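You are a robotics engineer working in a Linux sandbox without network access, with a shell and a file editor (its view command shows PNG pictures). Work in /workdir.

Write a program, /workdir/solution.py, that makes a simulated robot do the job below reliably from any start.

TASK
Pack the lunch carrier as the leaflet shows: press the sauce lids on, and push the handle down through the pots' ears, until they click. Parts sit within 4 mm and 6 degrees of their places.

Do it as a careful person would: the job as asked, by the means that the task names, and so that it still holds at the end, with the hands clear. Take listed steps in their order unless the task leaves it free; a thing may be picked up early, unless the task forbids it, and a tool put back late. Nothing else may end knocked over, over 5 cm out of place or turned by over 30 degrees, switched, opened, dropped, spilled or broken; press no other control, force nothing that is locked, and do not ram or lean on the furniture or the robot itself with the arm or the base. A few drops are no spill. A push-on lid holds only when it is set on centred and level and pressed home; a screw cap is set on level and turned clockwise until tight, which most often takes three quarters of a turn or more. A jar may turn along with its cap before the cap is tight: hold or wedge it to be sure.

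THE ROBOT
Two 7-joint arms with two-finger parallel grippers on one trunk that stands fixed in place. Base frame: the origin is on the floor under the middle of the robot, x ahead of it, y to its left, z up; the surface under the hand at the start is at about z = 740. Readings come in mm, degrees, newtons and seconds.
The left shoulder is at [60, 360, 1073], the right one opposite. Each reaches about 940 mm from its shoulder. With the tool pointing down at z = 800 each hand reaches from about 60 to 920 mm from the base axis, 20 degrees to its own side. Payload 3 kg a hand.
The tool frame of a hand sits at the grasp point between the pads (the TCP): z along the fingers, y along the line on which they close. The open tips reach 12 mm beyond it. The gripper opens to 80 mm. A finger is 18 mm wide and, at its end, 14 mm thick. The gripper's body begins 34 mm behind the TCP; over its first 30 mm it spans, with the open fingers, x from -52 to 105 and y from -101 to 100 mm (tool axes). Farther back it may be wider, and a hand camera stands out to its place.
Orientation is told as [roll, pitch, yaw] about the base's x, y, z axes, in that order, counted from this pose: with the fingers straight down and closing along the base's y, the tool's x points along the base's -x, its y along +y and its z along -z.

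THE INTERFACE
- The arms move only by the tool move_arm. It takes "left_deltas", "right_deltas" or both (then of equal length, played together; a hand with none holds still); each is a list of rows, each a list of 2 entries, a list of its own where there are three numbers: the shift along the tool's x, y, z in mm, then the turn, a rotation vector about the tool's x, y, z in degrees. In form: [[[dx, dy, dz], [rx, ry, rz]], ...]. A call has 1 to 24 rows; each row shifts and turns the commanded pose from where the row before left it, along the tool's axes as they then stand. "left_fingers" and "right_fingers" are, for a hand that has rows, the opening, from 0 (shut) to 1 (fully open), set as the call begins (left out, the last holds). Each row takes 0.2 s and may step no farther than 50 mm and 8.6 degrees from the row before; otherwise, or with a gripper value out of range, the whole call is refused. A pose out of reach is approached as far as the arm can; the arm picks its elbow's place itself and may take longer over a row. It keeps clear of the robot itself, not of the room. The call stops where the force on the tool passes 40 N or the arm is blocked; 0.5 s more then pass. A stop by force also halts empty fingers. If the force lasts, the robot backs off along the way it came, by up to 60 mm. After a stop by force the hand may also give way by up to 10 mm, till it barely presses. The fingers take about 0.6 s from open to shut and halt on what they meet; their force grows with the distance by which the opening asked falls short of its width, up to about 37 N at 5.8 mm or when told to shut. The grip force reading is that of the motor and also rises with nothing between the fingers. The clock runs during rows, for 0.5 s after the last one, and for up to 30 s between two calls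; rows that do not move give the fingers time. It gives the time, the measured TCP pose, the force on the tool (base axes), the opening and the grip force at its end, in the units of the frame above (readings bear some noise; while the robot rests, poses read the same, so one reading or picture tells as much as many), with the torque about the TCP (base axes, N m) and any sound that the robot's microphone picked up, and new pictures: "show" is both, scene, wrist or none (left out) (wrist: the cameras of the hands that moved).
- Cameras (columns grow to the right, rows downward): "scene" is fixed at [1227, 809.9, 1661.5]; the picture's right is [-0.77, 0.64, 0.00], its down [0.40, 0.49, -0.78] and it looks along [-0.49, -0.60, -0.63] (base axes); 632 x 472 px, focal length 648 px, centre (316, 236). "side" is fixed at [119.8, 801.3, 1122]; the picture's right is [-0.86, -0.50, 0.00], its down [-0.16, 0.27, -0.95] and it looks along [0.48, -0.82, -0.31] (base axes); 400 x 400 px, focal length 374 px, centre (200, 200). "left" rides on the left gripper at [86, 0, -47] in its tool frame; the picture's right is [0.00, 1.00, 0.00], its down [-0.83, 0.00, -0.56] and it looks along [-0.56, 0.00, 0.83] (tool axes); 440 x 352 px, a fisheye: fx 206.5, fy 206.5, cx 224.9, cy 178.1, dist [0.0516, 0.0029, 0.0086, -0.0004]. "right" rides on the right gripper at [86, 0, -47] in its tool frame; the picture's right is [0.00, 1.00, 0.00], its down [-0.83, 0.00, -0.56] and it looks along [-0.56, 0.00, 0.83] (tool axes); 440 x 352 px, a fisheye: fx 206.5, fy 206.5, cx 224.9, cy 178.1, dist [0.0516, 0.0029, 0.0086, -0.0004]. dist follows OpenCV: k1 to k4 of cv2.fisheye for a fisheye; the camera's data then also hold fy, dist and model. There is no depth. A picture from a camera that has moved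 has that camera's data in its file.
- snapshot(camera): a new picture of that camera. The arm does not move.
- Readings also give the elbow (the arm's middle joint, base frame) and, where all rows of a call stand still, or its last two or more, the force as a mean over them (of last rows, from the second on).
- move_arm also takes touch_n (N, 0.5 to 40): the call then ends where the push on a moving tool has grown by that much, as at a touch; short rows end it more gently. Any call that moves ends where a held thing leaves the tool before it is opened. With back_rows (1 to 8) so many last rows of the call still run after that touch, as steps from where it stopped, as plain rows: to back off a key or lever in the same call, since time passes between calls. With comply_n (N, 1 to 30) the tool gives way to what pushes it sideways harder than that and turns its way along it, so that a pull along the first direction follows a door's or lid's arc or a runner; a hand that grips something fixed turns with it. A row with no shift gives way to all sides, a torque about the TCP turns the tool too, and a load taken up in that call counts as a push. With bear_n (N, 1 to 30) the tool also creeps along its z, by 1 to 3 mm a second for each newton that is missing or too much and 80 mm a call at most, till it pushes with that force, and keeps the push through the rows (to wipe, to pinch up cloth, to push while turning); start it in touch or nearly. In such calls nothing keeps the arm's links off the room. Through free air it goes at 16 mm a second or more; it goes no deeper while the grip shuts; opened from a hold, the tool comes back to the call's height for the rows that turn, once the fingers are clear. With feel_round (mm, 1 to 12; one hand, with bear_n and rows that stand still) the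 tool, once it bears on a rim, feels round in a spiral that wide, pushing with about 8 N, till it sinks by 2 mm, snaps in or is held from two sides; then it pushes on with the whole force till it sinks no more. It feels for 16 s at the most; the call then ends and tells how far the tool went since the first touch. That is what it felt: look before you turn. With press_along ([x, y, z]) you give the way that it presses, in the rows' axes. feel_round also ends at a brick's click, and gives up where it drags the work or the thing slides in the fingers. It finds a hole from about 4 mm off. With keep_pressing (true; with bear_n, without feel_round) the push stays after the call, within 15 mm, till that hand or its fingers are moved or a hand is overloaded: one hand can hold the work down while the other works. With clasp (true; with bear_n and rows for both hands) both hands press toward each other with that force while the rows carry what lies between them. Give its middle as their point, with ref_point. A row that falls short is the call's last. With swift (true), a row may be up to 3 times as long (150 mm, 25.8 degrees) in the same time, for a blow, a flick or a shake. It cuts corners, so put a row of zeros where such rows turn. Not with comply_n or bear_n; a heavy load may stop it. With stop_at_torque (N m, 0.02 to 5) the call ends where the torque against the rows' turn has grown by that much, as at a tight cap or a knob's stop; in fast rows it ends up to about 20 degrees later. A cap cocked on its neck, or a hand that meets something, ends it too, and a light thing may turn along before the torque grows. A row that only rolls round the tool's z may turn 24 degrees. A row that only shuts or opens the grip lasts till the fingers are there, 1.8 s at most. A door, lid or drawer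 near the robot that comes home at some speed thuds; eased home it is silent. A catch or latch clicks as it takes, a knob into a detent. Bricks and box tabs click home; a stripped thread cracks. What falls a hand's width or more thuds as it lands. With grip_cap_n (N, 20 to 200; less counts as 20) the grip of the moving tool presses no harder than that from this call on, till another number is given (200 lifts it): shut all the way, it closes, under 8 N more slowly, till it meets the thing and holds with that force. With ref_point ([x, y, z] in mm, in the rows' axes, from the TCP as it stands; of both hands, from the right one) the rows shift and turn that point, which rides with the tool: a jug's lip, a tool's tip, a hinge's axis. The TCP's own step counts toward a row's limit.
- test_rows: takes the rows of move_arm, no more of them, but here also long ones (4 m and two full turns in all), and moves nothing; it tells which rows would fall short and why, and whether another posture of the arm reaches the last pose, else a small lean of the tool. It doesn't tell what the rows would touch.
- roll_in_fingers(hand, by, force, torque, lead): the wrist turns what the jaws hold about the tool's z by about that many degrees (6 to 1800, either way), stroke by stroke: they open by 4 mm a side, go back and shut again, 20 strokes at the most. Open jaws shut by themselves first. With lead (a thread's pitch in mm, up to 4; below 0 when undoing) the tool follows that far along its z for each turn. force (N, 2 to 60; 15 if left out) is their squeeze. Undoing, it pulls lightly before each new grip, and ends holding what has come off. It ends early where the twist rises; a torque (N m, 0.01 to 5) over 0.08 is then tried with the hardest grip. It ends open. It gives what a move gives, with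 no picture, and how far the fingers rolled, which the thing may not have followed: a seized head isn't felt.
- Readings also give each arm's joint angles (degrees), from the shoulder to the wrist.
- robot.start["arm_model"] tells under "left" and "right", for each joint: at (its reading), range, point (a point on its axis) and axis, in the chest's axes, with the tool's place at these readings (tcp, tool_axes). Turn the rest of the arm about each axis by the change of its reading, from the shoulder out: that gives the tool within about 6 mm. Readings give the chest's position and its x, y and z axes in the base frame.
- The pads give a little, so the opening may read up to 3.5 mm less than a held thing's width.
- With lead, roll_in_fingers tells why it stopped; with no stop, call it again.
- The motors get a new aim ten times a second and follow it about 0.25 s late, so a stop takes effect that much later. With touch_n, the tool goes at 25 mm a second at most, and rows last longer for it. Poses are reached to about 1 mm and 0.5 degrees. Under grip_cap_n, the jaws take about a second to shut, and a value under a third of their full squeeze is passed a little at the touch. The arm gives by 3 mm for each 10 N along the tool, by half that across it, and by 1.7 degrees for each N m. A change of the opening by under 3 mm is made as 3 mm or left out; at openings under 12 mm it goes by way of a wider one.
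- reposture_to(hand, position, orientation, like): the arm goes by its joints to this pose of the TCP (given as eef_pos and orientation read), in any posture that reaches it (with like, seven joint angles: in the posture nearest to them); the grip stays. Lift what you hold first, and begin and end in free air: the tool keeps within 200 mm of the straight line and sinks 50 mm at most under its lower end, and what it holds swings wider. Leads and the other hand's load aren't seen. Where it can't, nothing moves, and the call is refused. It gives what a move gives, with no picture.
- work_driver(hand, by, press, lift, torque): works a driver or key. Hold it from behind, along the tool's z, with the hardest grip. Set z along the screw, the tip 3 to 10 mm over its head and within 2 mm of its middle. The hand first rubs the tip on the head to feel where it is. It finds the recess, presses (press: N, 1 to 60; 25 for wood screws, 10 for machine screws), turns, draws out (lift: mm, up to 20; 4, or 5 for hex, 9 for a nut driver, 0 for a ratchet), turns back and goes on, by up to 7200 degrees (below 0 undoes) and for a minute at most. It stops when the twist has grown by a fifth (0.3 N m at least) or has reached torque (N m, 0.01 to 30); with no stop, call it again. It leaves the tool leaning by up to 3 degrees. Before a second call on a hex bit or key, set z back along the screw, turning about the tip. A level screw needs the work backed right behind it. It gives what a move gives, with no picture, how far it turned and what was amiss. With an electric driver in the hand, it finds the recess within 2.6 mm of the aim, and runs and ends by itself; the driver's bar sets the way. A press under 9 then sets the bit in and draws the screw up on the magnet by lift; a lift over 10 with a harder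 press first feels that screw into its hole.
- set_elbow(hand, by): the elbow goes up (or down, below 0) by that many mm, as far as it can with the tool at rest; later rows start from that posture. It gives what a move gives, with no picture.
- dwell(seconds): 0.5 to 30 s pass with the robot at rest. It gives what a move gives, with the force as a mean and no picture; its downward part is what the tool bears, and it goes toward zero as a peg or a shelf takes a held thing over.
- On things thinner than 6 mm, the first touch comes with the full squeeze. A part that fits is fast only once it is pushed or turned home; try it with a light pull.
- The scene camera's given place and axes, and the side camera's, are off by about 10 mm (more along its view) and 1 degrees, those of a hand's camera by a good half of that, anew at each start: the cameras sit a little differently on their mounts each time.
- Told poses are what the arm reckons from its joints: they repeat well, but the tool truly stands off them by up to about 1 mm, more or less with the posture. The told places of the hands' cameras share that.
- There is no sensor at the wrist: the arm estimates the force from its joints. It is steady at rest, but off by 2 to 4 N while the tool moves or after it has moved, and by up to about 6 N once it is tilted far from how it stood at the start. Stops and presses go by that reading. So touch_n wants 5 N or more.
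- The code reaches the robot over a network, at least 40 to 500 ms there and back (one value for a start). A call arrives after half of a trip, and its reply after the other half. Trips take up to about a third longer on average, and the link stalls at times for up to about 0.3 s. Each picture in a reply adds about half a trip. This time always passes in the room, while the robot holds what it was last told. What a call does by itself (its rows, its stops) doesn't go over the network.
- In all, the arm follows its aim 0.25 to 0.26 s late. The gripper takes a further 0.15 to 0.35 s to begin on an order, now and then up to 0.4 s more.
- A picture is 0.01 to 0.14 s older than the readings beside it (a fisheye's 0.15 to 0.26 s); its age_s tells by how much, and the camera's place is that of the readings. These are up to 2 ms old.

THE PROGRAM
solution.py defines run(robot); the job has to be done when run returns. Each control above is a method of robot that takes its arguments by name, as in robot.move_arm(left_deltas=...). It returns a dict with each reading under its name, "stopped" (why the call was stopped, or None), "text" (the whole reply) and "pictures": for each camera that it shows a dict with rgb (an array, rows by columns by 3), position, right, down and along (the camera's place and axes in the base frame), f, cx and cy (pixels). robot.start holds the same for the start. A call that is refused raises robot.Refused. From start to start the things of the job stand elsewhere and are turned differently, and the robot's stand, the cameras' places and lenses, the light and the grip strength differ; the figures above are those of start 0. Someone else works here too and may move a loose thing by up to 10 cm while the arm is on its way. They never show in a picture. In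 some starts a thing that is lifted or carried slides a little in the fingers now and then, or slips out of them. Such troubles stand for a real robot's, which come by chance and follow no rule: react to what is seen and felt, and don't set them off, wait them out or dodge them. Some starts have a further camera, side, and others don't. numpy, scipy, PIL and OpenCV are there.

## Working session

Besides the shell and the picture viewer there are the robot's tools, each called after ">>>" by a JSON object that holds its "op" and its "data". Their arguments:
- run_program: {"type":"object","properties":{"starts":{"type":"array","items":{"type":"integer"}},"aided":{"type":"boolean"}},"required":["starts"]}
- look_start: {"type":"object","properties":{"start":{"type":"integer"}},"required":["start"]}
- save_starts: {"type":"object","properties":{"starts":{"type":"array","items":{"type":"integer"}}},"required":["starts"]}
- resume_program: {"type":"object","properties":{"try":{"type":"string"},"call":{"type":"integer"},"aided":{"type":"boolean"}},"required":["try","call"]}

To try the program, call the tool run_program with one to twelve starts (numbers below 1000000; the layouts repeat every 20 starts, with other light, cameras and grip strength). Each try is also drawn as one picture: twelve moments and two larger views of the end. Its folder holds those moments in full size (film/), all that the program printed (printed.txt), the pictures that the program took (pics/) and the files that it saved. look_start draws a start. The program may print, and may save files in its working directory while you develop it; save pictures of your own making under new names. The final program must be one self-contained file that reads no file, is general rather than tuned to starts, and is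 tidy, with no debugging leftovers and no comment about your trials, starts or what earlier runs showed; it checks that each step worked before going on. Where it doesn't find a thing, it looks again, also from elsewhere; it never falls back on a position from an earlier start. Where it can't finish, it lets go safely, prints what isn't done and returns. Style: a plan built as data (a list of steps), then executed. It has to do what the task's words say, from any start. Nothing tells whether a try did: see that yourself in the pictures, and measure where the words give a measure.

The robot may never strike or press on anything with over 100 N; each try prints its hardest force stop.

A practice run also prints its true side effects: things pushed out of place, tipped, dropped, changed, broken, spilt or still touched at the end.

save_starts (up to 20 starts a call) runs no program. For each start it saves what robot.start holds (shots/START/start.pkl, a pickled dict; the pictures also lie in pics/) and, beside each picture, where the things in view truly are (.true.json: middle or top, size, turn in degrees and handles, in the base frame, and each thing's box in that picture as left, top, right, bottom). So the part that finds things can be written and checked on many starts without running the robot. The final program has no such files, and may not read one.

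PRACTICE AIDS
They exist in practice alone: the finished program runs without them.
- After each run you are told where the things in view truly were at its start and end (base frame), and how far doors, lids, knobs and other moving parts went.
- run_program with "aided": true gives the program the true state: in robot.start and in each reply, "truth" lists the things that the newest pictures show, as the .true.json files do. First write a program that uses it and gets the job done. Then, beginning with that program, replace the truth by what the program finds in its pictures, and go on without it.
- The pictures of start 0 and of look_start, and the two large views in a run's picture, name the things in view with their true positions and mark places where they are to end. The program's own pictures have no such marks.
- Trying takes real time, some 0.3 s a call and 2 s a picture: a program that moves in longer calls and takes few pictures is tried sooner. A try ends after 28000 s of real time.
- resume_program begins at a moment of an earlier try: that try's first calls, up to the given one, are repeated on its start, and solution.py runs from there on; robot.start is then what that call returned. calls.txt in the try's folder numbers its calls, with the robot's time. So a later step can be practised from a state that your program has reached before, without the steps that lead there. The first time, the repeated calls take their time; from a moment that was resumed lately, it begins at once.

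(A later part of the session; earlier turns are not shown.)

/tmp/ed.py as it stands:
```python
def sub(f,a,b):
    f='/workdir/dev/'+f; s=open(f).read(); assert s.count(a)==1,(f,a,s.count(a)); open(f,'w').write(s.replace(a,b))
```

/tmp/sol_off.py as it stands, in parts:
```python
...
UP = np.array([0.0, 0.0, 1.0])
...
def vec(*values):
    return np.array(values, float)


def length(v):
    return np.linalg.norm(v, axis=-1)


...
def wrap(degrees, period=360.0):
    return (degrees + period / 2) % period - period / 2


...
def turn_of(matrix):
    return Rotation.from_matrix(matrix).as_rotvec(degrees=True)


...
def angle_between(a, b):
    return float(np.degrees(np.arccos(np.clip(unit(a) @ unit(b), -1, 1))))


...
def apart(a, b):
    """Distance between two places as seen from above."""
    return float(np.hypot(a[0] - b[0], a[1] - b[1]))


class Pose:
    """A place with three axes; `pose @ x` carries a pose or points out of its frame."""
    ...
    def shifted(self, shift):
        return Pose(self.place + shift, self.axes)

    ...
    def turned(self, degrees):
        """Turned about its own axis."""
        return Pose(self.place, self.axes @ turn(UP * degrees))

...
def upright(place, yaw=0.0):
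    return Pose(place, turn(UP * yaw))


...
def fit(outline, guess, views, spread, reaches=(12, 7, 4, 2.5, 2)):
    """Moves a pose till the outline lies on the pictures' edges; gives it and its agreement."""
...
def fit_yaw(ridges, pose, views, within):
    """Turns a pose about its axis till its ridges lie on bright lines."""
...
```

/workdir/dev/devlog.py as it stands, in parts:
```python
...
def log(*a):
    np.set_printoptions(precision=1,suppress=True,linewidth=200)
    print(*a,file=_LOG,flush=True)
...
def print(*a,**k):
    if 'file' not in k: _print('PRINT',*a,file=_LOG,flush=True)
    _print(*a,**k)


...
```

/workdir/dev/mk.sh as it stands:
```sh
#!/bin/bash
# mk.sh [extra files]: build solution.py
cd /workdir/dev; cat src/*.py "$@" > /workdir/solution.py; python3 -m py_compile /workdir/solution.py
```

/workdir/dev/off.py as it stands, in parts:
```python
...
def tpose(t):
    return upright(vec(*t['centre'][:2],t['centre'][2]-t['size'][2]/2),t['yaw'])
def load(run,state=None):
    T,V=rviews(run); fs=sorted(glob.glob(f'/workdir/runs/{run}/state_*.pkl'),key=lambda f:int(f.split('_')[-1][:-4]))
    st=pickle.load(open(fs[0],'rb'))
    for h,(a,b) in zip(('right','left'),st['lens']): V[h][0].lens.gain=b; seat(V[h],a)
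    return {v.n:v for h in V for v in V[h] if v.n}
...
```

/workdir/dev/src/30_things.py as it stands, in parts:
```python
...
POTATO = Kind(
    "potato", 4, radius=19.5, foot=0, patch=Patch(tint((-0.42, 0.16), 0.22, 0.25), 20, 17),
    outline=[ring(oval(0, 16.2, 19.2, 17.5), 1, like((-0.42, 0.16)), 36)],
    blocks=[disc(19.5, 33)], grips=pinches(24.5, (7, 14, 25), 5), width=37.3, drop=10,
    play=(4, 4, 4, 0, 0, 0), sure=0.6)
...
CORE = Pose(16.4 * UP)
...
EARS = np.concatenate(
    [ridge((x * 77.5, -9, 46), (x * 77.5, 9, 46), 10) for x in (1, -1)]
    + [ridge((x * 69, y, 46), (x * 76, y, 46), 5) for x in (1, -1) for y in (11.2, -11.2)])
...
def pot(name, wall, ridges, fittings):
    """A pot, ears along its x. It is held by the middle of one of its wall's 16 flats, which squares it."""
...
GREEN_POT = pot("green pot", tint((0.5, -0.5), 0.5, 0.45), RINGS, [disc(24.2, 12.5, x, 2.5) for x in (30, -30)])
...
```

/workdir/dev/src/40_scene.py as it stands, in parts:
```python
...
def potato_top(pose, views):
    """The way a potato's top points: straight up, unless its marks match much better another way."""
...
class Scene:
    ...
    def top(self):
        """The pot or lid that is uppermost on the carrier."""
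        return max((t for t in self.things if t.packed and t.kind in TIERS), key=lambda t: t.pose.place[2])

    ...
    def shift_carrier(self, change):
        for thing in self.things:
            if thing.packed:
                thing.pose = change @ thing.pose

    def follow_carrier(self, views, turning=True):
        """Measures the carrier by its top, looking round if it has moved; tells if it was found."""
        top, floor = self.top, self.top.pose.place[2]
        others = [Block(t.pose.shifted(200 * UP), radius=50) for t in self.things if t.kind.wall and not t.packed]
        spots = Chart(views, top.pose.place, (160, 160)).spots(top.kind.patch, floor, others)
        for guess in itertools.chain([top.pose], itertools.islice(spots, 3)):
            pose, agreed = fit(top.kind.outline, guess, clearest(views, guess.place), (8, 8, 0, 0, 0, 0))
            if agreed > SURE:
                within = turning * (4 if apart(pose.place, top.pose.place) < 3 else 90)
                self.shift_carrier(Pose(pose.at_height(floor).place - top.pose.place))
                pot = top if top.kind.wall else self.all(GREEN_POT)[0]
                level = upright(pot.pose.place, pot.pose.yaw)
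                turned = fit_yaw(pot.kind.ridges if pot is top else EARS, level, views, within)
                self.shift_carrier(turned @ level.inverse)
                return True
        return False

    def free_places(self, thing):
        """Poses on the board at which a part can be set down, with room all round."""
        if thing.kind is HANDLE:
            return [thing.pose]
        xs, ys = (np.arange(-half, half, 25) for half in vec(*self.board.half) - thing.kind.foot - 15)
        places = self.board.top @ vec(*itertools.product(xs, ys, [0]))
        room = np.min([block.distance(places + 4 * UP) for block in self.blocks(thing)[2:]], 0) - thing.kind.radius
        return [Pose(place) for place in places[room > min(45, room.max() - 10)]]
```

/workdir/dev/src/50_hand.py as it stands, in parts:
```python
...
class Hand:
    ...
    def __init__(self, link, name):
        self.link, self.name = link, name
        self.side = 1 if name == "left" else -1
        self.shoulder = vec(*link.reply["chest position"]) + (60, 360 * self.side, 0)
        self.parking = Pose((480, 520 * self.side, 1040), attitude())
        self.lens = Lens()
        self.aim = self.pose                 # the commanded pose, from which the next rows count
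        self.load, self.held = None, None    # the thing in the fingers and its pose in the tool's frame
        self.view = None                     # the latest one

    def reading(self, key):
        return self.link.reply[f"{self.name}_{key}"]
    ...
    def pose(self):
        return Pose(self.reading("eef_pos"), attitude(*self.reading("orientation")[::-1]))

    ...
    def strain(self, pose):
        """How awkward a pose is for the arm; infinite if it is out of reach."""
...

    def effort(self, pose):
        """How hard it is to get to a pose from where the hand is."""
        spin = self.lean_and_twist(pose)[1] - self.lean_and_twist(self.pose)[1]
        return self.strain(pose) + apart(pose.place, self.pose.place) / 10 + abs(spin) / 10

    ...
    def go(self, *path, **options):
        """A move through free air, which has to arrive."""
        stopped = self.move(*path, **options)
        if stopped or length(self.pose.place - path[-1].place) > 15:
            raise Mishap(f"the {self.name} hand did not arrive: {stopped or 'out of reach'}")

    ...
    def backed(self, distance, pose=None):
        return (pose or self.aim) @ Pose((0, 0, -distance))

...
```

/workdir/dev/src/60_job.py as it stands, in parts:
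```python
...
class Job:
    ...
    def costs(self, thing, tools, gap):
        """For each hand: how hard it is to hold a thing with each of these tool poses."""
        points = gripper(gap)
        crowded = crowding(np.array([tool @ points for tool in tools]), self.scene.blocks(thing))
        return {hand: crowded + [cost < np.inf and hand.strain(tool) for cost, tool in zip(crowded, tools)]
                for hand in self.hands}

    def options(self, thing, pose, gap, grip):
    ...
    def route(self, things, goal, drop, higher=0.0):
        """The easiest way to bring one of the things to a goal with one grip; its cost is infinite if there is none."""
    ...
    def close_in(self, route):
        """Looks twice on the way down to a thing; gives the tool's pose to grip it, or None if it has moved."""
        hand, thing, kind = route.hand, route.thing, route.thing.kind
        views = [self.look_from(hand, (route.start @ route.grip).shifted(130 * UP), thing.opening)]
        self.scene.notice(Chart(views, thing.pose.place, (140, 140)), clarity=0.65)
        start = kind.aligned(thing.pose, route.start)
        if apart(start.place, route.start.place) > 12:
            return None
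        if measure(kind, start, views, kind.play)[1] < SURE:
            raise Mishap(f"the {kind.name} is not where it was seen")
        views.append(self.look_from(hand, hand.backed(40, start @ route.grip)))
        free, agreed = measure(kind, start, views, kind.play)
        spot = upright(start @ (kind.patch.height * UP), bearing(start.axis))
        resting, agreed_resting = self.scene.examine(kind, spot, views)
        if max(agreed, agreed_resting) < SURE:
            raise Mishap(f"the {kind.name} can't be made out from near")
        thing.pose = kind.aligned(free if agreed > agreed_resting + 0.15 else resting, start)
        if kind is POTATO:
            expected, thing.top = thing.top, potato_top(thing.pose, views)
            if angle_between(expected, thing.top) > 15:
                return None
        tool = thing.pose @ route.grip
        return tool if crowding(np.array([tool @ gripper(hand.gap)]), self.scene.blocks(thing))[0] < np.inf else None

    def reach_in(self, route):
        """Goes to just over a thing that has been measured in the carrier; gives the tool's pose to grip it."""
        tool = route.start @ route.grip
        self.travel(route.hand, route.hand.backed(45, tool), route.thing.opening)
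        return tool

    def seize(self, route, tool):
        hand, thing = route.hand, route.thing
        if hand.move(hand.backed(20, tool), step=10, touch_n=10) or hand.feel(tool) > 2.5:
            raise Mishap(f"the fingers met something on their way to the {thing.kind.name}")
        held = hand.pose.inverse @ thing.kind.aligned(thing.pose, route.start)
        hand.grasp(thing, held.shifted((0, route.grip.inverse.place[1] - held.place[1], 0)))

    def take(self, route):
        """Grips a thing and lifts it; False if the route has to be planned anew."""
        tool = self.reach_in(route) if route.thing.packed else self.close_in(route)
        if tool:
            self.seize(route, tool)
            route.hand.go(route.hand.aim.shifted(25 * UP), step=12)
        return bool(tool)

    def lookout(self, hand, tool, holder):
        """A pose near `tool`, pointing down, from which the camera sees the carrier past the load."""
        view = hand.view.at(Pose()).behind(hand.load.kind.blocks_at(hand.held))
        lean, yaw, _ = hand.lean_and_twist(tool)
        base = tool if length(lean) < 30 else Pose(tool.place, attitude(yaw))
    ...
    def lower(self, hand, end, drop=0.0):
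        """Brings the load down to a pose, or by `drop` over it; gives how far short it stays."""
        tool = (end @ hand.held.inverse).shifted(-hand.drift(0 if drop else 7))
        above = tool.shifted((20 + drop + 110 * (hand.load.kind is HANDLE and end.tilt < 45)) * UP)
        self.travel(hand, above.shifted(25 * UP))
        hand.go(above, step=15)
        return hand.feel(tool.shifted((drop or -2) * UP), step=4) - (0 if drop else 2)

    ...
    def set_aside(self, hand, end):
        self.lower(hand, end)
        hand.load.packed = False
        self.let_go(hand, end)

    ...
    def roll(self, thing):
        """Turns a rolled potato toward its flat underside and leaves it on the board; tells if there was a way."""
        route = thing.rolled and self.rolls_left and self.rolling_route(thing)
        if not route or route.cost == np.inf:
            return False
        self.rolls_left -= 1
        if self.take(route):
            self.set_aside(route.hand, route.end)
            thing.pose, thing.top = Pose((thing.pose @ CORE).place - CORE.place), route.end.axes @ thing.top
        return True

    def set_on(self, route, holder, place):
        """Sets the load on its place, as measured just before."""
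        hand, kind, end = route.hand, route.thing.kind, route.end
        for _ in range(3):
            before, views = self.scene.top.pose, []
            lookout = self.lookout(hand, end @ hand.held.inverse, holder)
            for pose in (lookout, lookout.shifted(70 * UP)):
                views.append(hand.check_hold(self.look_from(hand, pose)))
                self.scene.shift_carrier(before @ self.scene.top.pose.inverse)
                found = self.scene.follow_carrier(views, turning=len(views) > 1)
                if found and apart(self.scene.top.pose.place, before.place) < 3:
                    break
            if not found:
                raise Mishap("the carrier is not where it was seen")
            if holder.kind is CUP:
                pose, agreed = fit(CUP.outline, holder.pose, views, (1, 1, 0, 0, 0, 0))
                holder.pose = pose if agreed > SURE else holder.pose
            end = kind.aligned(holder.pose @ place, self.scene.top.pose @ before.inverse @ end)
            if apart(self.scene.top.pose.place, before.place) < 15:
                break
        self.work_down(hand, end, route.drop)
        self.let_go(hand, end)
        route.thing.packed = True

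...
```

```bash
cd /workdir/dev; cat > x_ab.py <<'E'
import sys,glob,numpy as np,re,collections
S=collections.defaultdict(list)
num=lambda s:np.array([float(x) for x in s.split()])
for f in sorted(sum((glob.glob(f'/workdir/runs/{a}*/log.txt') for a in sys.argv[1:]),[])):
    tag='';a=b=None;hand=None;lh=None;hold=None
    for l in open(f):
        if l.startswith('TAG'): tag=l.split()[1]
        m=re.match(r'\s+#\d+ (\w) t.*show',l)
        if m: lh=m[1]
        m=re.match(r'HOLD.*true-est \[(.*?)\]',l)
        if m: hold=num(m[1])[:2]
        m=re.match(r'FOLLOW True .*true-est \[(.*?)\]',l)
        if m:
            if tag=='inspect': a=(num(m[1])[:2],lh); b=None
            elif tag=='set': b=(num(m[1])[:2],lh)
            else: a=None
        m=re.match(r'CHECK (yellow|green|red) \w+ err .*true-est \[(.*?)\]',l)
        if m and a and b:
            S[m[1]].append((*a[0],*b[0],*num(m[2])[:2],*hold,a[1]=='l',b[1]=='l',lh=='l')); b=None
np.set_printoptions(precision=2,suppress=True,linewidth=200)
for k,v in S.items():
    v=np.array(v); v=v[np.abs(v[:,:8]).max(1)<5]; a,b,c,h=v[:,:2],v[:,2:4],v[:,4:6],v[:,6:8]
    print(k,len(v),'left share',v[:,8:].mean(0))
    for n,x in (('above',a),('lookout',b),('inspect',c),('hold',h),('insp-above',c-a),('insp-look',c-b),('insp-mean',c-(a+b)/2),('hold-look',h-b),('hold-above',h-a),('hold-mean',h-(a+b)/2)): print('  ',n.ljust(11),x.mean(0),x.std(0),'rms %.2f'%np.sqrt((x**2).sum(1).mean()))
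E
python3 x_ab.py 022 023 025 027 028
```

```text
yellow 58 left share [0.02 0.09 0.09]
   above       [-0.03  0.41] [0.53 0.74] rms 1.00
   lookout     [-0.32  0.49] [0.58 0.65] rms 1.05
   inspect     [-0.01  0.44] [0.55 0.69] rms 0.99
   hold        [-0.34  0.5 ] [0.64 0.66] rms 1.10
   insp-above  [0.02 0.04] [0.66 0.52] rms 0.84
   insp-look   [ 0.32 -0.04] [0.53 0.4 ] rms 0.74
   insp-mean   [ 0.17 -0.  ] [0.51 0.42] rms 0.68
   hold-look   [-0.02  0.02] [0.8  0.59] rms 0.99
   hold-above  [-0.31  0.09] [0.86 0.65] rms 1.12
   hold-mean   [-0.16  0.06] [0.77 0.59] rms 0.98
green 58 left share [0. 0. 0.]
   above       [-0.05  0.31] [0.51 0.67] rms 0.90
   lookout     [-0.16  0.34] [0.52 0.67] rms 0.93
   inspect     [-0.02  0.13] [0.49 0.63] rms 0.81
   hold        [-0.15 -0.06] [0.52 0.84] rms 1.00
   insp-above  [ 0.03 -0.17] [0.55 0.58] rms 0.82
   insp-look   [ 0.14 -0.21] [0.46 0.55] rms 0.76
   insp-mean   [ 0.09 -0.19] [0.46 0.5 ] rms 0.71
   hold-look   [ 0.01 -0.41] [0.61 0.74] rms 1.04
   hold-above  [-0.1  -0.37] [0.65 0.75] rms 1.07
   hold-mean   [-0.04 -0.39] [0.59 0.7 ] rms 1.00
red 52 left share [0.54 0.77 0.77]
   above       [-0.02  0.15] [0.51 0.7 ] rms 0.88
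   lookout     [-0.39  0.21] [0.59 0.75] rms 1.05
   inspect     [-0.11  0.11] [0.53 0.69] rms 0.89
   hold        [ 0.04 -0.12] [0.45 0.97] rms 1.08
   insp-above  [-0.08 -0.04] [0.55 0.7 ] rms 0.90
   insp-look   [ 0.28 -0.1 ] [0.62 0.57] rms 0.90
   insp-mean   [ 0.1  -0.07] [0.5  0.54] rms 0.75
   hold-look   [ 0.43 -0.34] [0.63 0.98] rms 1.29
   hold-above  [ 0.07 -0.27] [0.6  1.05] rms 1.24
   hold-mean   [ 0.25 -0.31] [0.53 0.96] rms 1.17
```

```bash
cd /workdir/dev; sed -e 's/CHECK (yellow|green|red) \\w+ err/CHECK (potato|corn|sauce cup|sauce lid).* err/' -e "s/if tag=='inspect': a=(num(m\[1\])\[:2\],lh); b=None/if tag=='inspect': a0=a; a=(num(m[1])[:2],lh)/" -e 's/if m and a and b:/if m and a0 and b:/' -e 's/S\[m\[1\]\].append((\*a\[0\]/S[m[1]].append((*a0[0]/' -e "s/tag='';a=b=None/tag='';a0=a=b=None/" x_ab.py > x_ab2.py; python3 x_ab2.py 022 023 025 027 028 | grep -v 'insp'
```

```text
potato 172 left share [0.01 0.01 0.01]
   above       [0.02 0.14] [0.58 0.79] rms 0.99
   lookout     [-0.01  0.18] [0.56 0.78] rms 0.98
   hold        [0.18 0.32] [0.84 0.79] rms 1.21
   hold-look   [0.19 0.15] [1.03 0.91] rms 1.40
   hold-above  [0.16 0.18] [0.97 0.92] rms 1.36
   hold-mean   [0.17 0.16] [0.97 0.88] rms 1.33
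corn 231 left share [0. 0. 0.]
   above       [-0.12  0.28] [0.56 0.7 ] rms 0.95
   lookout     [-0.1   0.25] [0.59 0.69] rms 0.95
   hold        [0.   0.17] [0.51 0.58] rms 0.79
   hold-look   [ 0.1  -0.08] [0.77 0.69] rms 1.04
   hold-above  [ 0.13 -0.11] [0.72 0.68] rms 1.01
   hold-mean   [ 0.11 -0.1 ] [0.7  0.63] rms 0.95
sauce cup 105 left share [0.57 0.57 0.57]
   above       [-0.17  0.24] [0.57 0.76] rms 0.99
   lookout     [-0.36  0.21] [0.69 0.77] rms 1.11
   hold        [ 0.03 -0.05] [0.55 0.66] rms 0.86
   hold-look   [ 0.39 -0.26] [0.76 0.77] rms 1.18
   hold-above  [ 0.2  -0.28] [0.77 0.9 ] rms 1.23
   hold-mean   [ 0.29 -0.27] [0.67 0.75] rms 1.08
sauce lid 116 left share [0.57 0.57 0.57]
   above       [-0.13  0.  ] [0.51 0.68] rms 0.86
   lookout     [-0.15  0.09] [0.63 0.73] rms 0.98
   hold        [0.07 0.08] [0.53 0.81] rms 0.98
   hold-look   [ 0.22 -0.01] [0.72 0.91] rms 1.18
   hold-above  [0.21 0.08] [0.63 0.94] rms 1.15
   hold-mean   [0.21 0.03] [0.62 0.9 ] rms 1.11
```

```bash
cd /workdir/dev; cat > x_gy.py <<'E'
from off import *
import re
res={k:[] for k in ('all','ears','ears2')}
for f in sorted(glob.glob('/workdir/runs/02[578]_start*/log.txt')):
    run=f.split('/')[-2]; tag=''; n=0; todo=[]
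    for l in open(f):
        if l.startswith('TAG'): tag=l
        m=re.match(r'\s+#(\d+)',l)
        if m: n=int(m[1])
        m=re.match(r'FOLLOW True green pot.* yaw (\S+)',l)
        if m and 'inspect sauce' in tag: todo.append((n,float(re.search(r'\]y(\S+?)t',l)[1])+float(m[1])))
    if not todo: continue
    V=load(run)
    for n,yaw in todo:
        v=V[n]; t=[t for t in v.truth if 'green' in t['name']][0]
        p=fit(GREEN_POT.outline,upright(tpose(t).place,yaw),[v],(8,8,0,0,0,0))[0]; p=upright(p.place,yaw)
        for k,r in (('all',GREEN_POT.ridges),('ears',EARS)):
            res[k].append(wrap(fit_yaw(r,p,[v],4).yaw-yaw))
for k in ('all','ears'): v=np.array(res[k]); print(k,len(v),'rms %.2f'%np.sqrt((v**2).mean()),np.sort(np.abs(v))[-10:])
E
time python3 x_gy.py
```

```text
all 142 rms 0.81 [1.   1.   1.   1.   2.25 2.25 3.   4.   4.   4.  ]
ears 142 rms 0.60 [0.75 1.   1.   1.   1.   1.   1.25 2.   2.25 4.  ]
real	0m30.776s
user	0m27.016s
sys	0m1.452s
```

```bash
cd /workdir/dev; cp -r src src_028; cat /tmp/ed.py; python3 - <<'E'
import sys; sys.path.insert(0,'/tmp')
from ed import sub
sub('src/40_scene.py','''                within = turning * (4 if apart(pose.place, top.pose.place) < 3 else 90)
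''','''                within, most = (4, 1) if apart(pose.place, top.pose.place) < 3 else (90, 90)
''')
sub('src/40_scene.py','''                turned = fit_yaw(pot.kind.ridges if pot is top else EARS, level, views, within)
                self.shift_carrier(turned @ level.inverse)
''','''                turned = level.inverse @ fit_yaw(pot.kind.ridges if pot is top else EARS, level, views, within)
                self.shift_carrier(level.turned(turning * np.clip(turned.yaw, -most, most)) @ level.inverse)
''')
sub('src/60_job.py','''                if found and apart(self.scene.top.pose.place, before.place) < 3:
                    break
''','''                if found and apart(self.scene.top.pose.place, before.place) < 3:
                    self.scene.shift_carrier(Pose((before.place - self.scene.top.pose.place) / 2))
                    break
''')
sub('src/60_job.py','''"""Sets the load on its place, as measured just before."""''','''"""Sets the load on its place, as measured just before; two like measures of it are averaged."""''')
sub('src/60_job.py','''        if kind is POTATO:
            expected, thing.top = thing.top, potato_top(thing.pose, views)
            if angle_between(expected, thing.top) > 15:
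                return None
''','''        if kind is POTATO and not thing.rolled:
            thing.top = potato_top(thing.pose, views)
            if thing.rolled:
                return None
''')
sub('src/60_job.py','''gives the tool's pose to grip it, or None if it has moved."""''','''gives the tool's pose to grip it, or None if it lies otherwise."""''')
sub('src/60_job.py','''            thing.pose, thing.top = Pose((thing.pose @ CORE).place - CORE.place), route.end.axes @ thing.top
        return True
''','''            thing.pose = Pose((thing.pose @ CORE).place - CORE.place)
        thing.top = UP
        return True
''')
sub('src/60_job.py','''        return {hand: crowded + [cost < np.inf and hand.strain(tool) for cost, tool in zip(crowded, tools)]
                for hand in self.hands}
''','''        return {hand: crowded + [cost < np.inf and hand.trouble(tool) for cost, tool in zip(crowded, tools)]
                for hand in self.hands}
''')
sub('src/50_hand.py','''    def effort(self, pose):''','''    def trouble(self, grip):
        """How awkward a tool pose and the way to it are; more so if a like one has failed."""
        offs = [grip.inverse @ failed for failed in self.failed_grips]
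        failures = sum(length(off.place) < 10 and length(turn_of(off.axes)) < 10 for off in offs)
        return max(self.strain(grip), self.strain(self.backed(35, grip))) + 15 * failures

    def effort(self, pose):''')
sub('src/50_hand.py','''        self.view = None                     # the latest one
''','''        self.view = None                     # the latest one
        self.failed_grips = []
''')
sub('src/60_job.py','''        tool = self.reach_in(route) if route.thing.packed else self.close_in(route)
        if tool:
            self.seize(route, tool)
            route.hand.go(route.hand.aim.shifted(25 * UP), step=12)
        return bool(tool)
''','''        try:
            tool = self.reach_in(route) if route.thing.packed else self.close_in(route)
            if tool:
                self.seize(route, tool)
                route.hand.go(route.hand.aim.shifted(25 * UP), step=12)
        except Mishap:
            route.hand.failed_grips.append(route.start @ route.grip)
            raise
        return bool(tool)
''')
sub('src/60_job.py','''        self.lower(hand, end)
        hand.load.packed = False''','''        self.lower(hand, end, min(hand.load.kind.drop, 1.5))
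        hand.load.packed = False''')
E
cat mock.py | head -80
```

```text
def sub(f,a,b):
    f='/workdir/dev/'+f; s=open(f).read(); assert s.count(a)==1,(f,a,s.count(a)); open(f,'w').write(s.replace(a,b))
# mock.py layouts : run the job on an ideal robot, with perception patched out
import sys,os,pickle,time,numpy as np, camlib
os.chdir('/tmp')
G={}; exec(compile(open('/workdir/solution.py').read(),'/workdir/solution.py','exec'),G); globals().update({k:v for k,v in G.items() if k not in('print','__name__')})
NM={BLUE_POT:'blue',YELLOW_POT:'yellow',GREEN_POT:'green',RED_LID:'red',POTATO:'potato',CORN:'corn',CUP:'chilli',SAUCE_LID:'cup lid'}
PIC=pickle.load(open('/workdir/shots/0/start.pkl','rb'))['pictures']['right']
def scene_of(s):
    T=camlib.truth(s); y0=[t for t in T if 'yellow' in t['name']][0]['centre'][1]-175
    sc=Scene(Pose((600,y0,748)),upright((819,-42,740),2) if s==2 else Pose((830,y0,740)))
    for k,n in NM.items():
        for t in T:
            if n in t['name']:
                p=upright(vec(*t['centre'][:2],t['centre'][2]-t['size'][2]/2),0 if k.round else t['yaw'])
                if t['tilt'] and k is not POTATO:
                    c=vec(*t['centre']); st=4*np.eye(3); o=unit(sc.board.beside(c+st)-sc.board.beside(c-st)); R=turn(np.cross(UP,o)*t['tilt']); p=Pose(c-R[:,2]*t['size'][2]/2,R)
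                if k is POTATO: p=Pose(vec(*t['centre'])-16.4*UP)
                sc.things.append(Thing(k,p,k is BLUE_POT,k is BLUE_POT))
    sc.things.append(Thing(HANDLE,Pose((681,y0-335,756),LYING))); return sc
class R:
    class Refused(Exception): pass
    def __init__(s):
        s.P={'left':Pose((480,520,1040),attitude()),'right':Pose((480,-520,1040),attitude())}; s.g={'left':80,'right':80}; s.t=0; s.n=0; s.start=s.rep(); s.worst=[]
    def rep(s,**k):
        r={'t':s.t,'chest position':[0,0,1073],'stopped':None,'text':'','pictures':{},**k}
        for h,p in s.P.items():
            r[h+'_eef_pos']=p.place.tolist(); r[h+'_orientation']=Rotation.from_matrix(p.axes@FINGERS_DOWN).as_euler('xyz',degrees=True).round(2).tolist()
            r[h+'_finger_gap']=s.g[h]; r[h+'_grasp_force']=20; r[h+'_force']=[0,0,0]; r[h+'_joint angles']=[0]*7
            A=p.axes; r['pictures'][h]=dict(PIC,position=p@vec(86,0,-47),right=A@vec(0,1,0),down=A@vec(-.83,0,-.56),along=A@vec(-.56,0,.83))
        return r
    def move_arm(s,**k):
        h='left' if 'left_deltas' in k else 'right'; job=G['_JOB'][-1]; hand=job.hands[h=='left']; rows=k[h+'_deltas']; assert 0<len(rows)<=24
        if h+'_fingers' in k:
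            s.g[h]=80*k[h+'_fingers']
            if s.g[h]==0 and 'grip_cap_n' in k: s.g[h]=14 if R.kind is None or (R.kind is HANDLE and s.P[h].place[2]>900) else R.kind.width
        for d,t in rows:
            assert length(vec(*d))<=50 and length(vec(*t))<=8.6,(d,t)
            s.P[h]=s.P[h]@Pose(d,turn(t))
            if hand.strain(s.P[h])==np.inf: s.worst.append(f'reach{s.P[h].place.round()}')
            if job.scene:
                pts=s.P[h]@gripper(s.g[h])
                for t in job.scene.things+[None]:
                    if t is hand.load or (t and t.kind is R.kind): continue
                    d=min(b.distance(pts).min() for b in (t.blocks if t else job.scene.blocks()[:3]))
                    if d<-0.5: s.worst.append(f'hit {t.kind.name if t else "ground"} {d:.0f} with {R.kind and R.kind.name} in {[f.name for f in __import__("traceback").extract_stack() if f.name not in ("g","f","move","move_arm","go")][-3:]}')
        s.t+=0.2*len(rows)+1; s.n+=1
        return s.rep(**({'heard':'snap'} if 'bear_n' in k else {}))
G['fit']=lambda o,g,v,s,r=None:(g,.8); G['fit_yaw']=lambda r,p,v,w:p
Scene.notice=lambda s,*a,**k:list(s.things); Scene.examine=lambda s,k,spot,v:(spot,0.)
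def _top(pose,views):
    t=min(G['_JOB'][-1].scene.all(POTATO),key=lambda t:apart(t.pose.place,pose.place))
    if t.pose.place[2]<745 and not R.rolled:
        R.rolled=True; a=np.radians(R.rng.choice([180,162,130,100,64])); return np.sin(a)*heading(R.rng.uniform(0,360))+np.cos(a)*UP
    return t.top
G['potato_top']=_top; R.rng=np.random.default_rng()
_rr=Job.rolling_route
def rr(s,t): r=_rr(s,t); R.out.append(f'<{angle_between(t.top,UP):.0f}>{angle_between(r.end.axes@t.top,UP):.0f}'); return r
Job.rolling_route=rr
_t=Job.take
def take(s,r): R.kind=r.thing.kind; R.out.append(f'{R.kind.name[:2] if R.kind is not SAUCE_LID else "li"}{r.hand.name[0].upper()}{r.cost:.0f}/{180-r.grip.tilt:.0f}'); return _t(s,r)
Job.take=take
if __name__=='__main__':
  for s in map(int,sys.argv[1:]):
    def begin(j): j.scene=scene_of(s)
    Job.begin=begin; R.out=[]; R.rolled=False; R.kind=None; r=R(); t0=time.time(); G['run'](r)
    print(s,f'{time.time()-t0:.0f}s sim {r.t:.0f} calls {r.n}',' '.join(R.out),sorted(set(r.worst))[:6])
```

```bash
cd /workdir/dev; python3 - <<'E'
import sys; sys.path.insert(0,'/tmp')
from ed import sub
sub('src/60_job.py','''        if self.take(route):
            self.set_aside(route.hand, route.end)
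            thing.pose = Pose((thing.pose @ CORE).place - CORE.place)
        thing.top = UP
        return True
''','''        try:
            if self.take(route):
                self.set_aside(route.hand, route.end)
                thing.pose = Pose((thing.pose @ CORE).place - CORE.place)
        finally:
            thing.top = UP
        return True
''')
sub('src/60_job.py','''"""Turns a rolled potato toward its flat underside and leaves it on the board; tells if there was a way."""''',
'''"""Turns a rolled potato toward its underside and leaves it to be looked at anew; tells if there was a way."""''')
E
cat x_hold.py; grep -h 'HOLD' ../runs/02[23578]_start*/log.txt | awk '{n=split($0,a,"true-est"); gsub(/[\[\]]/," ",a[2]); split(a[2],b," "); if (b[3]<-2.5||b[3]>2.8|| $0~/used True/) print}' | sed 's/  */ /g'
```

```text
import re,glob,numpy as np
D={}
for f in sorted(glob.glob('/workdir/runs/0[12][237]_*/log.txt')):
    first=False
    for l in open(f):
        if l.startswith('TOOK'): first=True
        m=re.match(r'HOLD ([a-z ]+) slide (\S+) agree (\S+) used (\w+) \| true-est \[([^\]]*)\] tilt (\d+)',l)
        if m and first:
            first=False; e=np.array(m.group(5).split(),float); s=float(m.group(2))
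            D.setdefault(m.group(1),[]).append((f[-11:-8],s,round(s+e[2],1),float(m.group(3)),int(m.group(6)),round(float(np.hypot(*e[:2])),1)))
for k,R in D.items(): print(k,len(R),[r for r in R if abs(r[1])>0 or abs(r[2])>2.5 or (3<r[4]<30)])
HOLD yellow pot slide 2.1 agree 0.52 used True | true-est [-1. 0.5 -1.5] tilt 0 yaw -0.0
HOLD corn slice slide 3.6 agree 0.56 used True | true-est [-1.2 1.2 -3.9] tilt 0
HOLD sauce lid slide 0.0 agree 0.73 used False | true-est [-0.6 1. 3.3] tilt 1
HOLD handle slide -2.0 agree 0.52 used True
HOLD corn slice slide 2.0 agree 0.45 used True | true-est [-0.2 -0.4 -2. ] tilt 0
HOLD corn slice slide 2.1 agree 0.57 used True | true-est [-0.6 0.7 -2.4] tilt 0
HOLD corn slice slide 2.8 agree 0.50 used True | true-est [-0.7 0.6 -2.1] tilt 0
HOLD corn slice slide 4.5 agree 0.67 used True | true-est [ 0.5 0.1 -4.5] tilt 0
HOLD sauce lid slide 0.0 agree 0.28 used False | true-est [1.8 0.2 3.1] tilt 9
HOLD corn slice slide 5.1 agree 0.49 used True | true-est [ 0.2 -0. -5.1] tilt 0
HOLD sauce lid slide 0.0 agree 0.52 used False | true-est [0.5 0.4 3. ] tilt 2
HOLD sauce lid slide 0.0 agree 0.40 used False | true-est [0.3 0.7 3.9] tilt 4
HOLD corn slice slide 5.1 agree 0.64 used True | true-est [ 0.2 0.5 -5.1] tilt 0
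HOLD sauce lid slide 4.4 agree 0.43 used True | true-est [ 2.3 -0.5 -1.4] tilt 7
HOLD corn slice slide 6.1 agree 0.57 used True | true-est [-0.1 -0.4 -5.3] tilt 1
HOLD corn slice slide 8.9 agree 0.71 used True | true-est [-0.2 0.4 -9. ] tilt 0
HOLD corn slice slide 2.1 agree 0.60 used True | true-est [ -0.4 0.1 -11.1] tilt 0
HOLD corn slice slide 0.0 agree 0.57 used False | true-est [ -1. -0.2 -10.8] tilt 1
HOLD corn slice slide 9.5 agree 0.72 used True | true-est [-0.6 -0.2 -9.3] tilt 0
HOLD corn slice slide 2.1 agree 0.69 used True | true-est [ -0.8 0.7 -11.3] tilt 0
HOLD corn slice slide 0.0 agree 0.62 used False | true-est [ -0.8 -0.2 -12.1] tilt 0
HOLD sauce cup slide -3.1 agree 0.58 used True | true-est [ 0.7 -0.4 2.8] tilt 4
HOLD handle slide -2.1 agree 0.71 used True
HOLD corn slice slide 2.2 agree 0.59 used True | true-est [-0.2 0.3 -2. ] tilt 0
HOLD corn slice slide 2.1 agree 0.60 used True | true-est [-0.2 0.6 -1.8] tilt 0
HOLD handle slide -5.0 agree 0.66 used True
HOLD potato slide 3.6 agree 0.63 used True | true-est [-1.4 0.2 -2.2] tilt 86
HOLD sauce lid slide -3.3 agree 0.59 used True | true-est [1.2 0. 0.7] tilt 0
HOLD potato slide 2.4 agree 0.89 used True | true-est [-0.7 -0.5 -0.7] tilt 130
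HOLD handle slide -5.0 agree 0.73 used True
HOLD handle slide -3.9 agree 0.53 used True
HOLD handle slide -2.8 agree 0.57 used True
HOLD handle slide -2.6 agree 0.70 used True
HOLD handle slide -5.8 agree 0.53 used True
HOLD potato slide -2.5 agree 0.90 used True | true-est [ 1. -0.2 0.2] tilt 2
HOLD sauce lid slide -4.6 agree 0.48 used True | true-est [-0.4 -1. -0.2] tilt 1
HOLD handle slide -5.9 agree 0.54 used True
HOLD handle slide -6.8 agree 0.85 used True
HOLD handle slide -2.3 agree 0.68 used True
HOLD green pot slide 0.0 agree 0.15 used False | true-est [ -1.6 -0.7 -17.4] tilt 3 yaw 0.0
HOLD corn slice slide -3.2 agree 0.66 used True | true-est [-0. 1.6 -0.1] tilt 1
HOLD sauce cup slide -2.2 agree 0.50 used True | true-est [2.1 0.7 1.7] tilt 4
```

```bash
cd /workdir/dev; ./mk.sh devlog.py; sed -i 's/^    return t.top$/    return R.next.pop(id(t),t.top)/; s/R.out.append(f.<{angle_between(t.top,UP):.0f}>/R.next[id(t)]=r.end.axes@t.top; &/; s/R.rng=np.random.default_rng()/&; R.next={}/' mock.py; grep -n 'R.next' mock.py | cut -c1-200; (python3 mock.py 0 1 2 3 4 5 6 7 8 9 > /tmp/m1.txt 2>&1 & python3 mock.py 10 11 12 13 14 15 16 17 18 19 > /tmp/m2.txt 2>&1; wait); cat /tmp/m1.txt /tmp/m2.txt | grep -v 'is packed' | cut -c1-330
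```

```text
53:    return R.next.pop(id(t),t.top)
54:G['potato_top']=_top; R.rng=np.random.default_rng(); R.next={}
56:def rr(s,t): r=_rr(s,t); R.next[id(t)]=r.end.axes@t.top; R.out.append(f'<{angle_between(t.top,UP):.0f}>{angle_between(r.end.axes@t.top,UP):.0f}'); return r
0 24s sim 811 calls 367 poR31/7 poR38/7 poR41/7 <180>115 poR148/25 poR34/7 <115>52 poR86/40 poR33/7 <52>2 poR27/28 poR33/7 poR47/7 yeL7/0 coR30/7 coR33/7 coR33/7 coR40/7 grR3/0 saL15/5 saL17/5 liL31/0 liL27/0 liL36/0 reL9/0 haR28/55 ["hit corn slice -1 with potato in ['take', 'seize', 'feel']"]
1 20s sim 810 calls 373 poR31/7 poR36/7 poR35/7 poR47/7 <130>95 poR127/14 poR38/7 <95>38 poR67/40 poR38/7 <38>3 poR26/14 poR38/7 yeR5/0 coR29/7 coR33/7 coR35/7 coR44/7 grR4/0 saL17/10 saL18/5 liL36/0 liL27/0 liL51/0 liL30/0 reL12/0 haR27/55 []
2 18s sim 771 calls 346 poR31/7 poR36/7 poR39/7 poR63/7 <64>38 poR81/14 poR40/7 <38>2 poR21/25 poR39/7 yeR7/0 coR31/7 coR35/7 coR35/7 coR56/14 grR5/0 saL17/10 saL18/5 liL34/0 liL50/0 liL32/0 reL11/0 haR27/55 []
3 18s sim 729 calls 332 poR33/7 poR37/7 poR35/7 poR46/7 <64>24 poR60/0 poR38/7 <24>4 poR24/12 poR38/7 yeR5/0 coR29/7 coR33/7 coR34/7 coR38/7 grR3/0 saL16/5 saL25/5 liL33/0 liL32/0 reL12/0 haR27/55 []
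4 20s sim 751 calls 349 poR32/7 poR36/7 poR34/7 poR47/7 <130>82 poR124/12 poR38/7 <82>18 poR50/25 poR38/7 <18>4 poR23/0 poR37/7 yeR4/0 coR29/7 coR34/7 coR33/7 coR39/7 grR2/0 saR17/5 saR20/10 liR30/0 liR36/0 reL13/0 haR27/55 []
5 17s sim 737 calls 335 poR30/7 poR36/7 poR34/7 poR48/7 <100>35 poR73/25 poR38/7 <35>5 poR31/0 poR38/7 yeR4/0 coR29/7 coR34/7 coR34/7 coR39/7 grR3/0 saR17/5 saL20/5 liR34/0 liL34/0 reL13/0 haR27/55 []
6 12s sim 638 calls 298 poR29/7 poR35/7 poR35/7 poR41/7 yeR4/0 coR28/7 coR33/7 coR34/7 coR38/7 grR3/0 saR18/5 saR20/10 liR30/0 liL33/0 reL14/0 haR27/55 []
7 22s sim 767 calls 347 poR32/7 poR38/7 poR35/7 poR48/7 <162>97 poR136/25 poR39/7 <97>33 poR66/25 poR39/7 <33>6 poR30/0 poR38/7 yeR6/0 coR29/7 coR34/7 coR34/7 coR40/7 grR3/0 saL15/5 saL21/5 liL33/0 liL33/0 reL8/0 haR28/55 []
8 20s sim 801 calls 375 poR29/7 poR34/7 poR38/7 poR46/7 <162>102 poR136/40 poR38/7 <102>37 poR63/40 poR38/7 <37>3 poR25/14 poR38/7 yeR3/0 coR28/7 coR33/7 coR34/7 coR39/7 grR2/0 saR14/5 saR15/10 liR28/0 liR26/0 liR30/0 reL8/0 reR7/0 haR31/55 []
9 19s sim 783 calls 361 poR30/7 poR35/7 poR36/7 poR46/7 <180>115 poR147/25 poR38/7 <115>50 poR77/25 poR38/7 <50>2 poR26/12 poR38/7 yeR6/0 coR29/7 coR33/7 coR33/7 coR41/7 grR3/0 saL14/10 saL16/5 liL33/0 liL33/0 liL28/0 reL10/0 haR27/55 []
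10 13s sim 691 calls 324 poR30/7 poR34/7 poR34/7 poR43/7 yeR4/0 coR29/7 coR34/7 coR35/7 coR41/7 grR2/0 saR15/5 saR17/10 liR30/0 liR41/0 liR26/0 reL6/0 reR7/0 haR29/55 []
11 17s sim 733 calls 343 poR29/7 poR34/7 poR34/7 poR51/7 <64>45 poR84/12 poR38/7 <45>5 poR30/12 poR38/7 yeR4/0 coR28/7 coR33/7 coR35/7 coR39/7 grR2/0 saR15/5 saR17/10 liR29/0 liR31/0 reL8/0 reR7/0 haR29/55 []
12 13s sim 693 calls 312 poR33/7 poR37/7 poR35/7 poR44/7 yeR6/0 coR29/7 coR34/7 coR34/7 coR40/7 grR3/0 saL14/10 saL17/5 liL33/0 liR41/0 liR29/0 reL10/0 haR28/55 []
13 23s sim 755 calls 351 poR30/7 poR36/7 poR34/7 poR47/7 <100>83 poR114/0 poR38/7 <83>30 poR60/28 poR38/7 <30>5 poR27/14 poR37/7 yeR4/0 coR29/7 coR34/7 coR34/7 coR39/7 grR3/0 saR17/5 saL22/5 liL34/0 liR39/0 reL18/0 haR27/55 []
14 13s sim 676 calls 309 poR31/7 poR35/7 poR37/7 poR42/7 yeR6/0 coR29/7 coR33/7 coR33/7 coR39/7 grR4/0 saL15/10 saL15/5 liL32/0 liL50/0 liL28/0 reL12/0 haR27/55 []
15 13s sim 721 calls 328 poR32/7 poR36/7 poR35/7 poR42/7 yeR6/0 coR29/7 coR34/7 coR34/7 coR47/7 grR5/0 saL15/5 saL20/5 liL30/0 liL25/0 liR41/0 liR29/0 reL9/0 haR28/55 []
16 13s sim 682 calls 311 poR31/7 poR37/7 poR35/7 poR43/7 yeR6/0 coR29/7 coR34/7 coR34/7 coR40/7 grR3/0 saL14/5 saL17/5 liL33/0 liL33/0 liL26/0 reL13/0 haR28/55 []
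17 12s sim 653 calls 299 poR28/7 poR34/7 poR37/7 poR41/7 yeR3/0 coR28/7 coR33/7 coR34/7 coR50/7 grR2/0 saR15/5 saR20/10 liR29/0 liR32/0 reL14/0 haR27/55 []
18 20s sim 760 calls 348 poR33/7 poR38/7 poR35/7 poR48/7 <180>115 poR146/25 poR39/7 <115>58 poR87/25 poR39/7 <58>6 poR33/12 poR39/7 yeR6/0 coR29/7 coR34/7 coR34/7 coR40/7 grR3/0 saL15/10 saL17/5 liL32/0 liL34/0 reL10/0 haR28/55 []
19 20s sim 795 calls 373 poR31/7 poR35/7 poR34/7 poR39/14 <180>115 poR159/25 poR38/7 <115>50 poR74/25 poR38/7 <50>2 poR24/12 poR38/7 yeR3/0 coR28/7 coR33/7 coR33/7 coR38/7 grR2/0 saR17/5 saR17/10 liR30/0 liR33/0 liR24/0 reL7/0 reR7/0 haR30/55 []
```

```bash
cd /workdir/dev; python3 - <<'E'
import sys; sys.path.insert(0,'/tmp')
from ed import sub
sub('src/40_scene.py','vec(*self.board.half) - thing.kind.foot - 15)','vec(*self.board.half) - max(thing.kind.foot, 25) - 15)')
E
sed -i 's/>1500:/>1900:/' devlog.py; ./mk.sh devlog.py; (python3 mock.py 0 8 10 11 12 > /tmp/m1.txt 2>&1 & python3 mock.py 14 15 19 1 2 > /tmp/m2.txt 2>&1; wait); cat /tmp/m1.txt /tmp/m2.txt | grep -v 'is packed' | cut -c1-330
```

```text
0 16s sim 764 calls 348 poR31/7 poR38/7 poR41/7 <64>39 poR67/0 poR33/7 <39>2 poR24/14 poR33/7 poR47/7 yeL7/0 coR30/7 coR33/7 coR33/7 coR40/7 grR3/0 saL15/5 saL17/5 liL31/0 liL27/0 liL36/0 reL9/0 haR28/55 []
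8 17s sim 770 calls 358 poR29/7 poR34/7 poR38/7 poR46/7 <130>78 poR116/12 poR38/7 <78>13 poR40/25 poR38/7 yeR3/0 coR28/7 coR33/7 coR34/7 coR39/7 grR2/0 saR14/5 saR15/10 liR28/0 liR26/0 liR30/0 reL8/0 reR7/0 haR31/55 []
10 12s sim 691 calls 324 poR30/7 poR34/7 poR34/7 poR43/7 yeR4/0 coR29/7 coR34/7 coR35/7 coR41/7 grR2/0 saR15/5 saR17/10 liR30/0 liR41/0 liR26/0 reL6/0 reR7/0 haR29/55 []
11 19s sim 767 calls 360 poR29/7 poR34/7 poR34/7 poR51/7 <130>92 poR142/25 poR38/7 <92>39 poR72/28 poR38/7 <39>1 poR26/14 poR38/7 yeR4/0 coR28/7 coR33/7 coR35/7 coR39/7 grR2/0 saR15/5 saR17/10 liR29/0 liR31/0 reL8/0 reR7/0 haR29/55 []
12 12s sim 693 calls 312 poR33/7 poR37/7 poR35/7 poR44/7 yeR6/0 coR29/7 coR34/7 coR34/7 coR40/7 grR3/0 saL14/10 saL17/5 liL33/0 liR41/0 liR29/0 reL10/0 haR28/55 []
14 11s sim 676 calls 309 poR31/7 poR35/7 poR37/7 poR42/7 yeR6/0 coR29/7 coR33/7 coR33/7 coR39/7 grR4/0 saL15/10 saL15/5 liL32/0 liL50/0 liL28/0 reL12/0 haR27/55 []
15 12s sim 721 calls 328 poR32/7 poR36/7 poR35/7 poR42/7 yeR6/0 coR29/7 coR34/7 coR34/7 coR47/7 grR5/0 saL15/5 saL20/5 liL30/0 liL25/0 liR41/0 liR29/0 reL9/0 haR28/55 []
19 21s sim 795 calls 373 poR31/7 poR35/7 poR34/7 poR39/14 <180>115 poR159/25 poR38/7 <115>50 poR74/25 poR38/7 <50>2 poR24/12 poR38/7 yeR3/0 coR28/7 coR33/7 coR33/7 coR38/7 grR2/0 saR17/5 saR17/10 liR30/0 liR33/0 liR24/0 reL7/0 reR7/0 haR30/55 []
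1 19s sim 814 calls 373 poR31/7 poR36/7 poR35/7 poR47/7 <180>115 poR149/25 poR38/7 <115>50 poR78/25 poR38/7 <50>2 poR28/12 poR38/7 yeR5/0 coR29/7 coR33/7 coR35/7 coR44/7 grR4/0 saL17/10 saL18/5 liL36/0 liL27/0 liL51/0 liL30/0 reL12/0 haR27/55 []
2 16s sim 758 calls 344 poR31/7 poR36/7 poR39/7 poR63/7 <100>48 poR104/12 poR40/7 <48>6 poR28/12 poR40/7 yeR7/0 coR31/7 coR35/7 coR35/7 coR56/14 grR5/0 saL17/10 saL18/5 liL34/0 liL50/0 liL32/0 reL11/0 haR27/55 []
```

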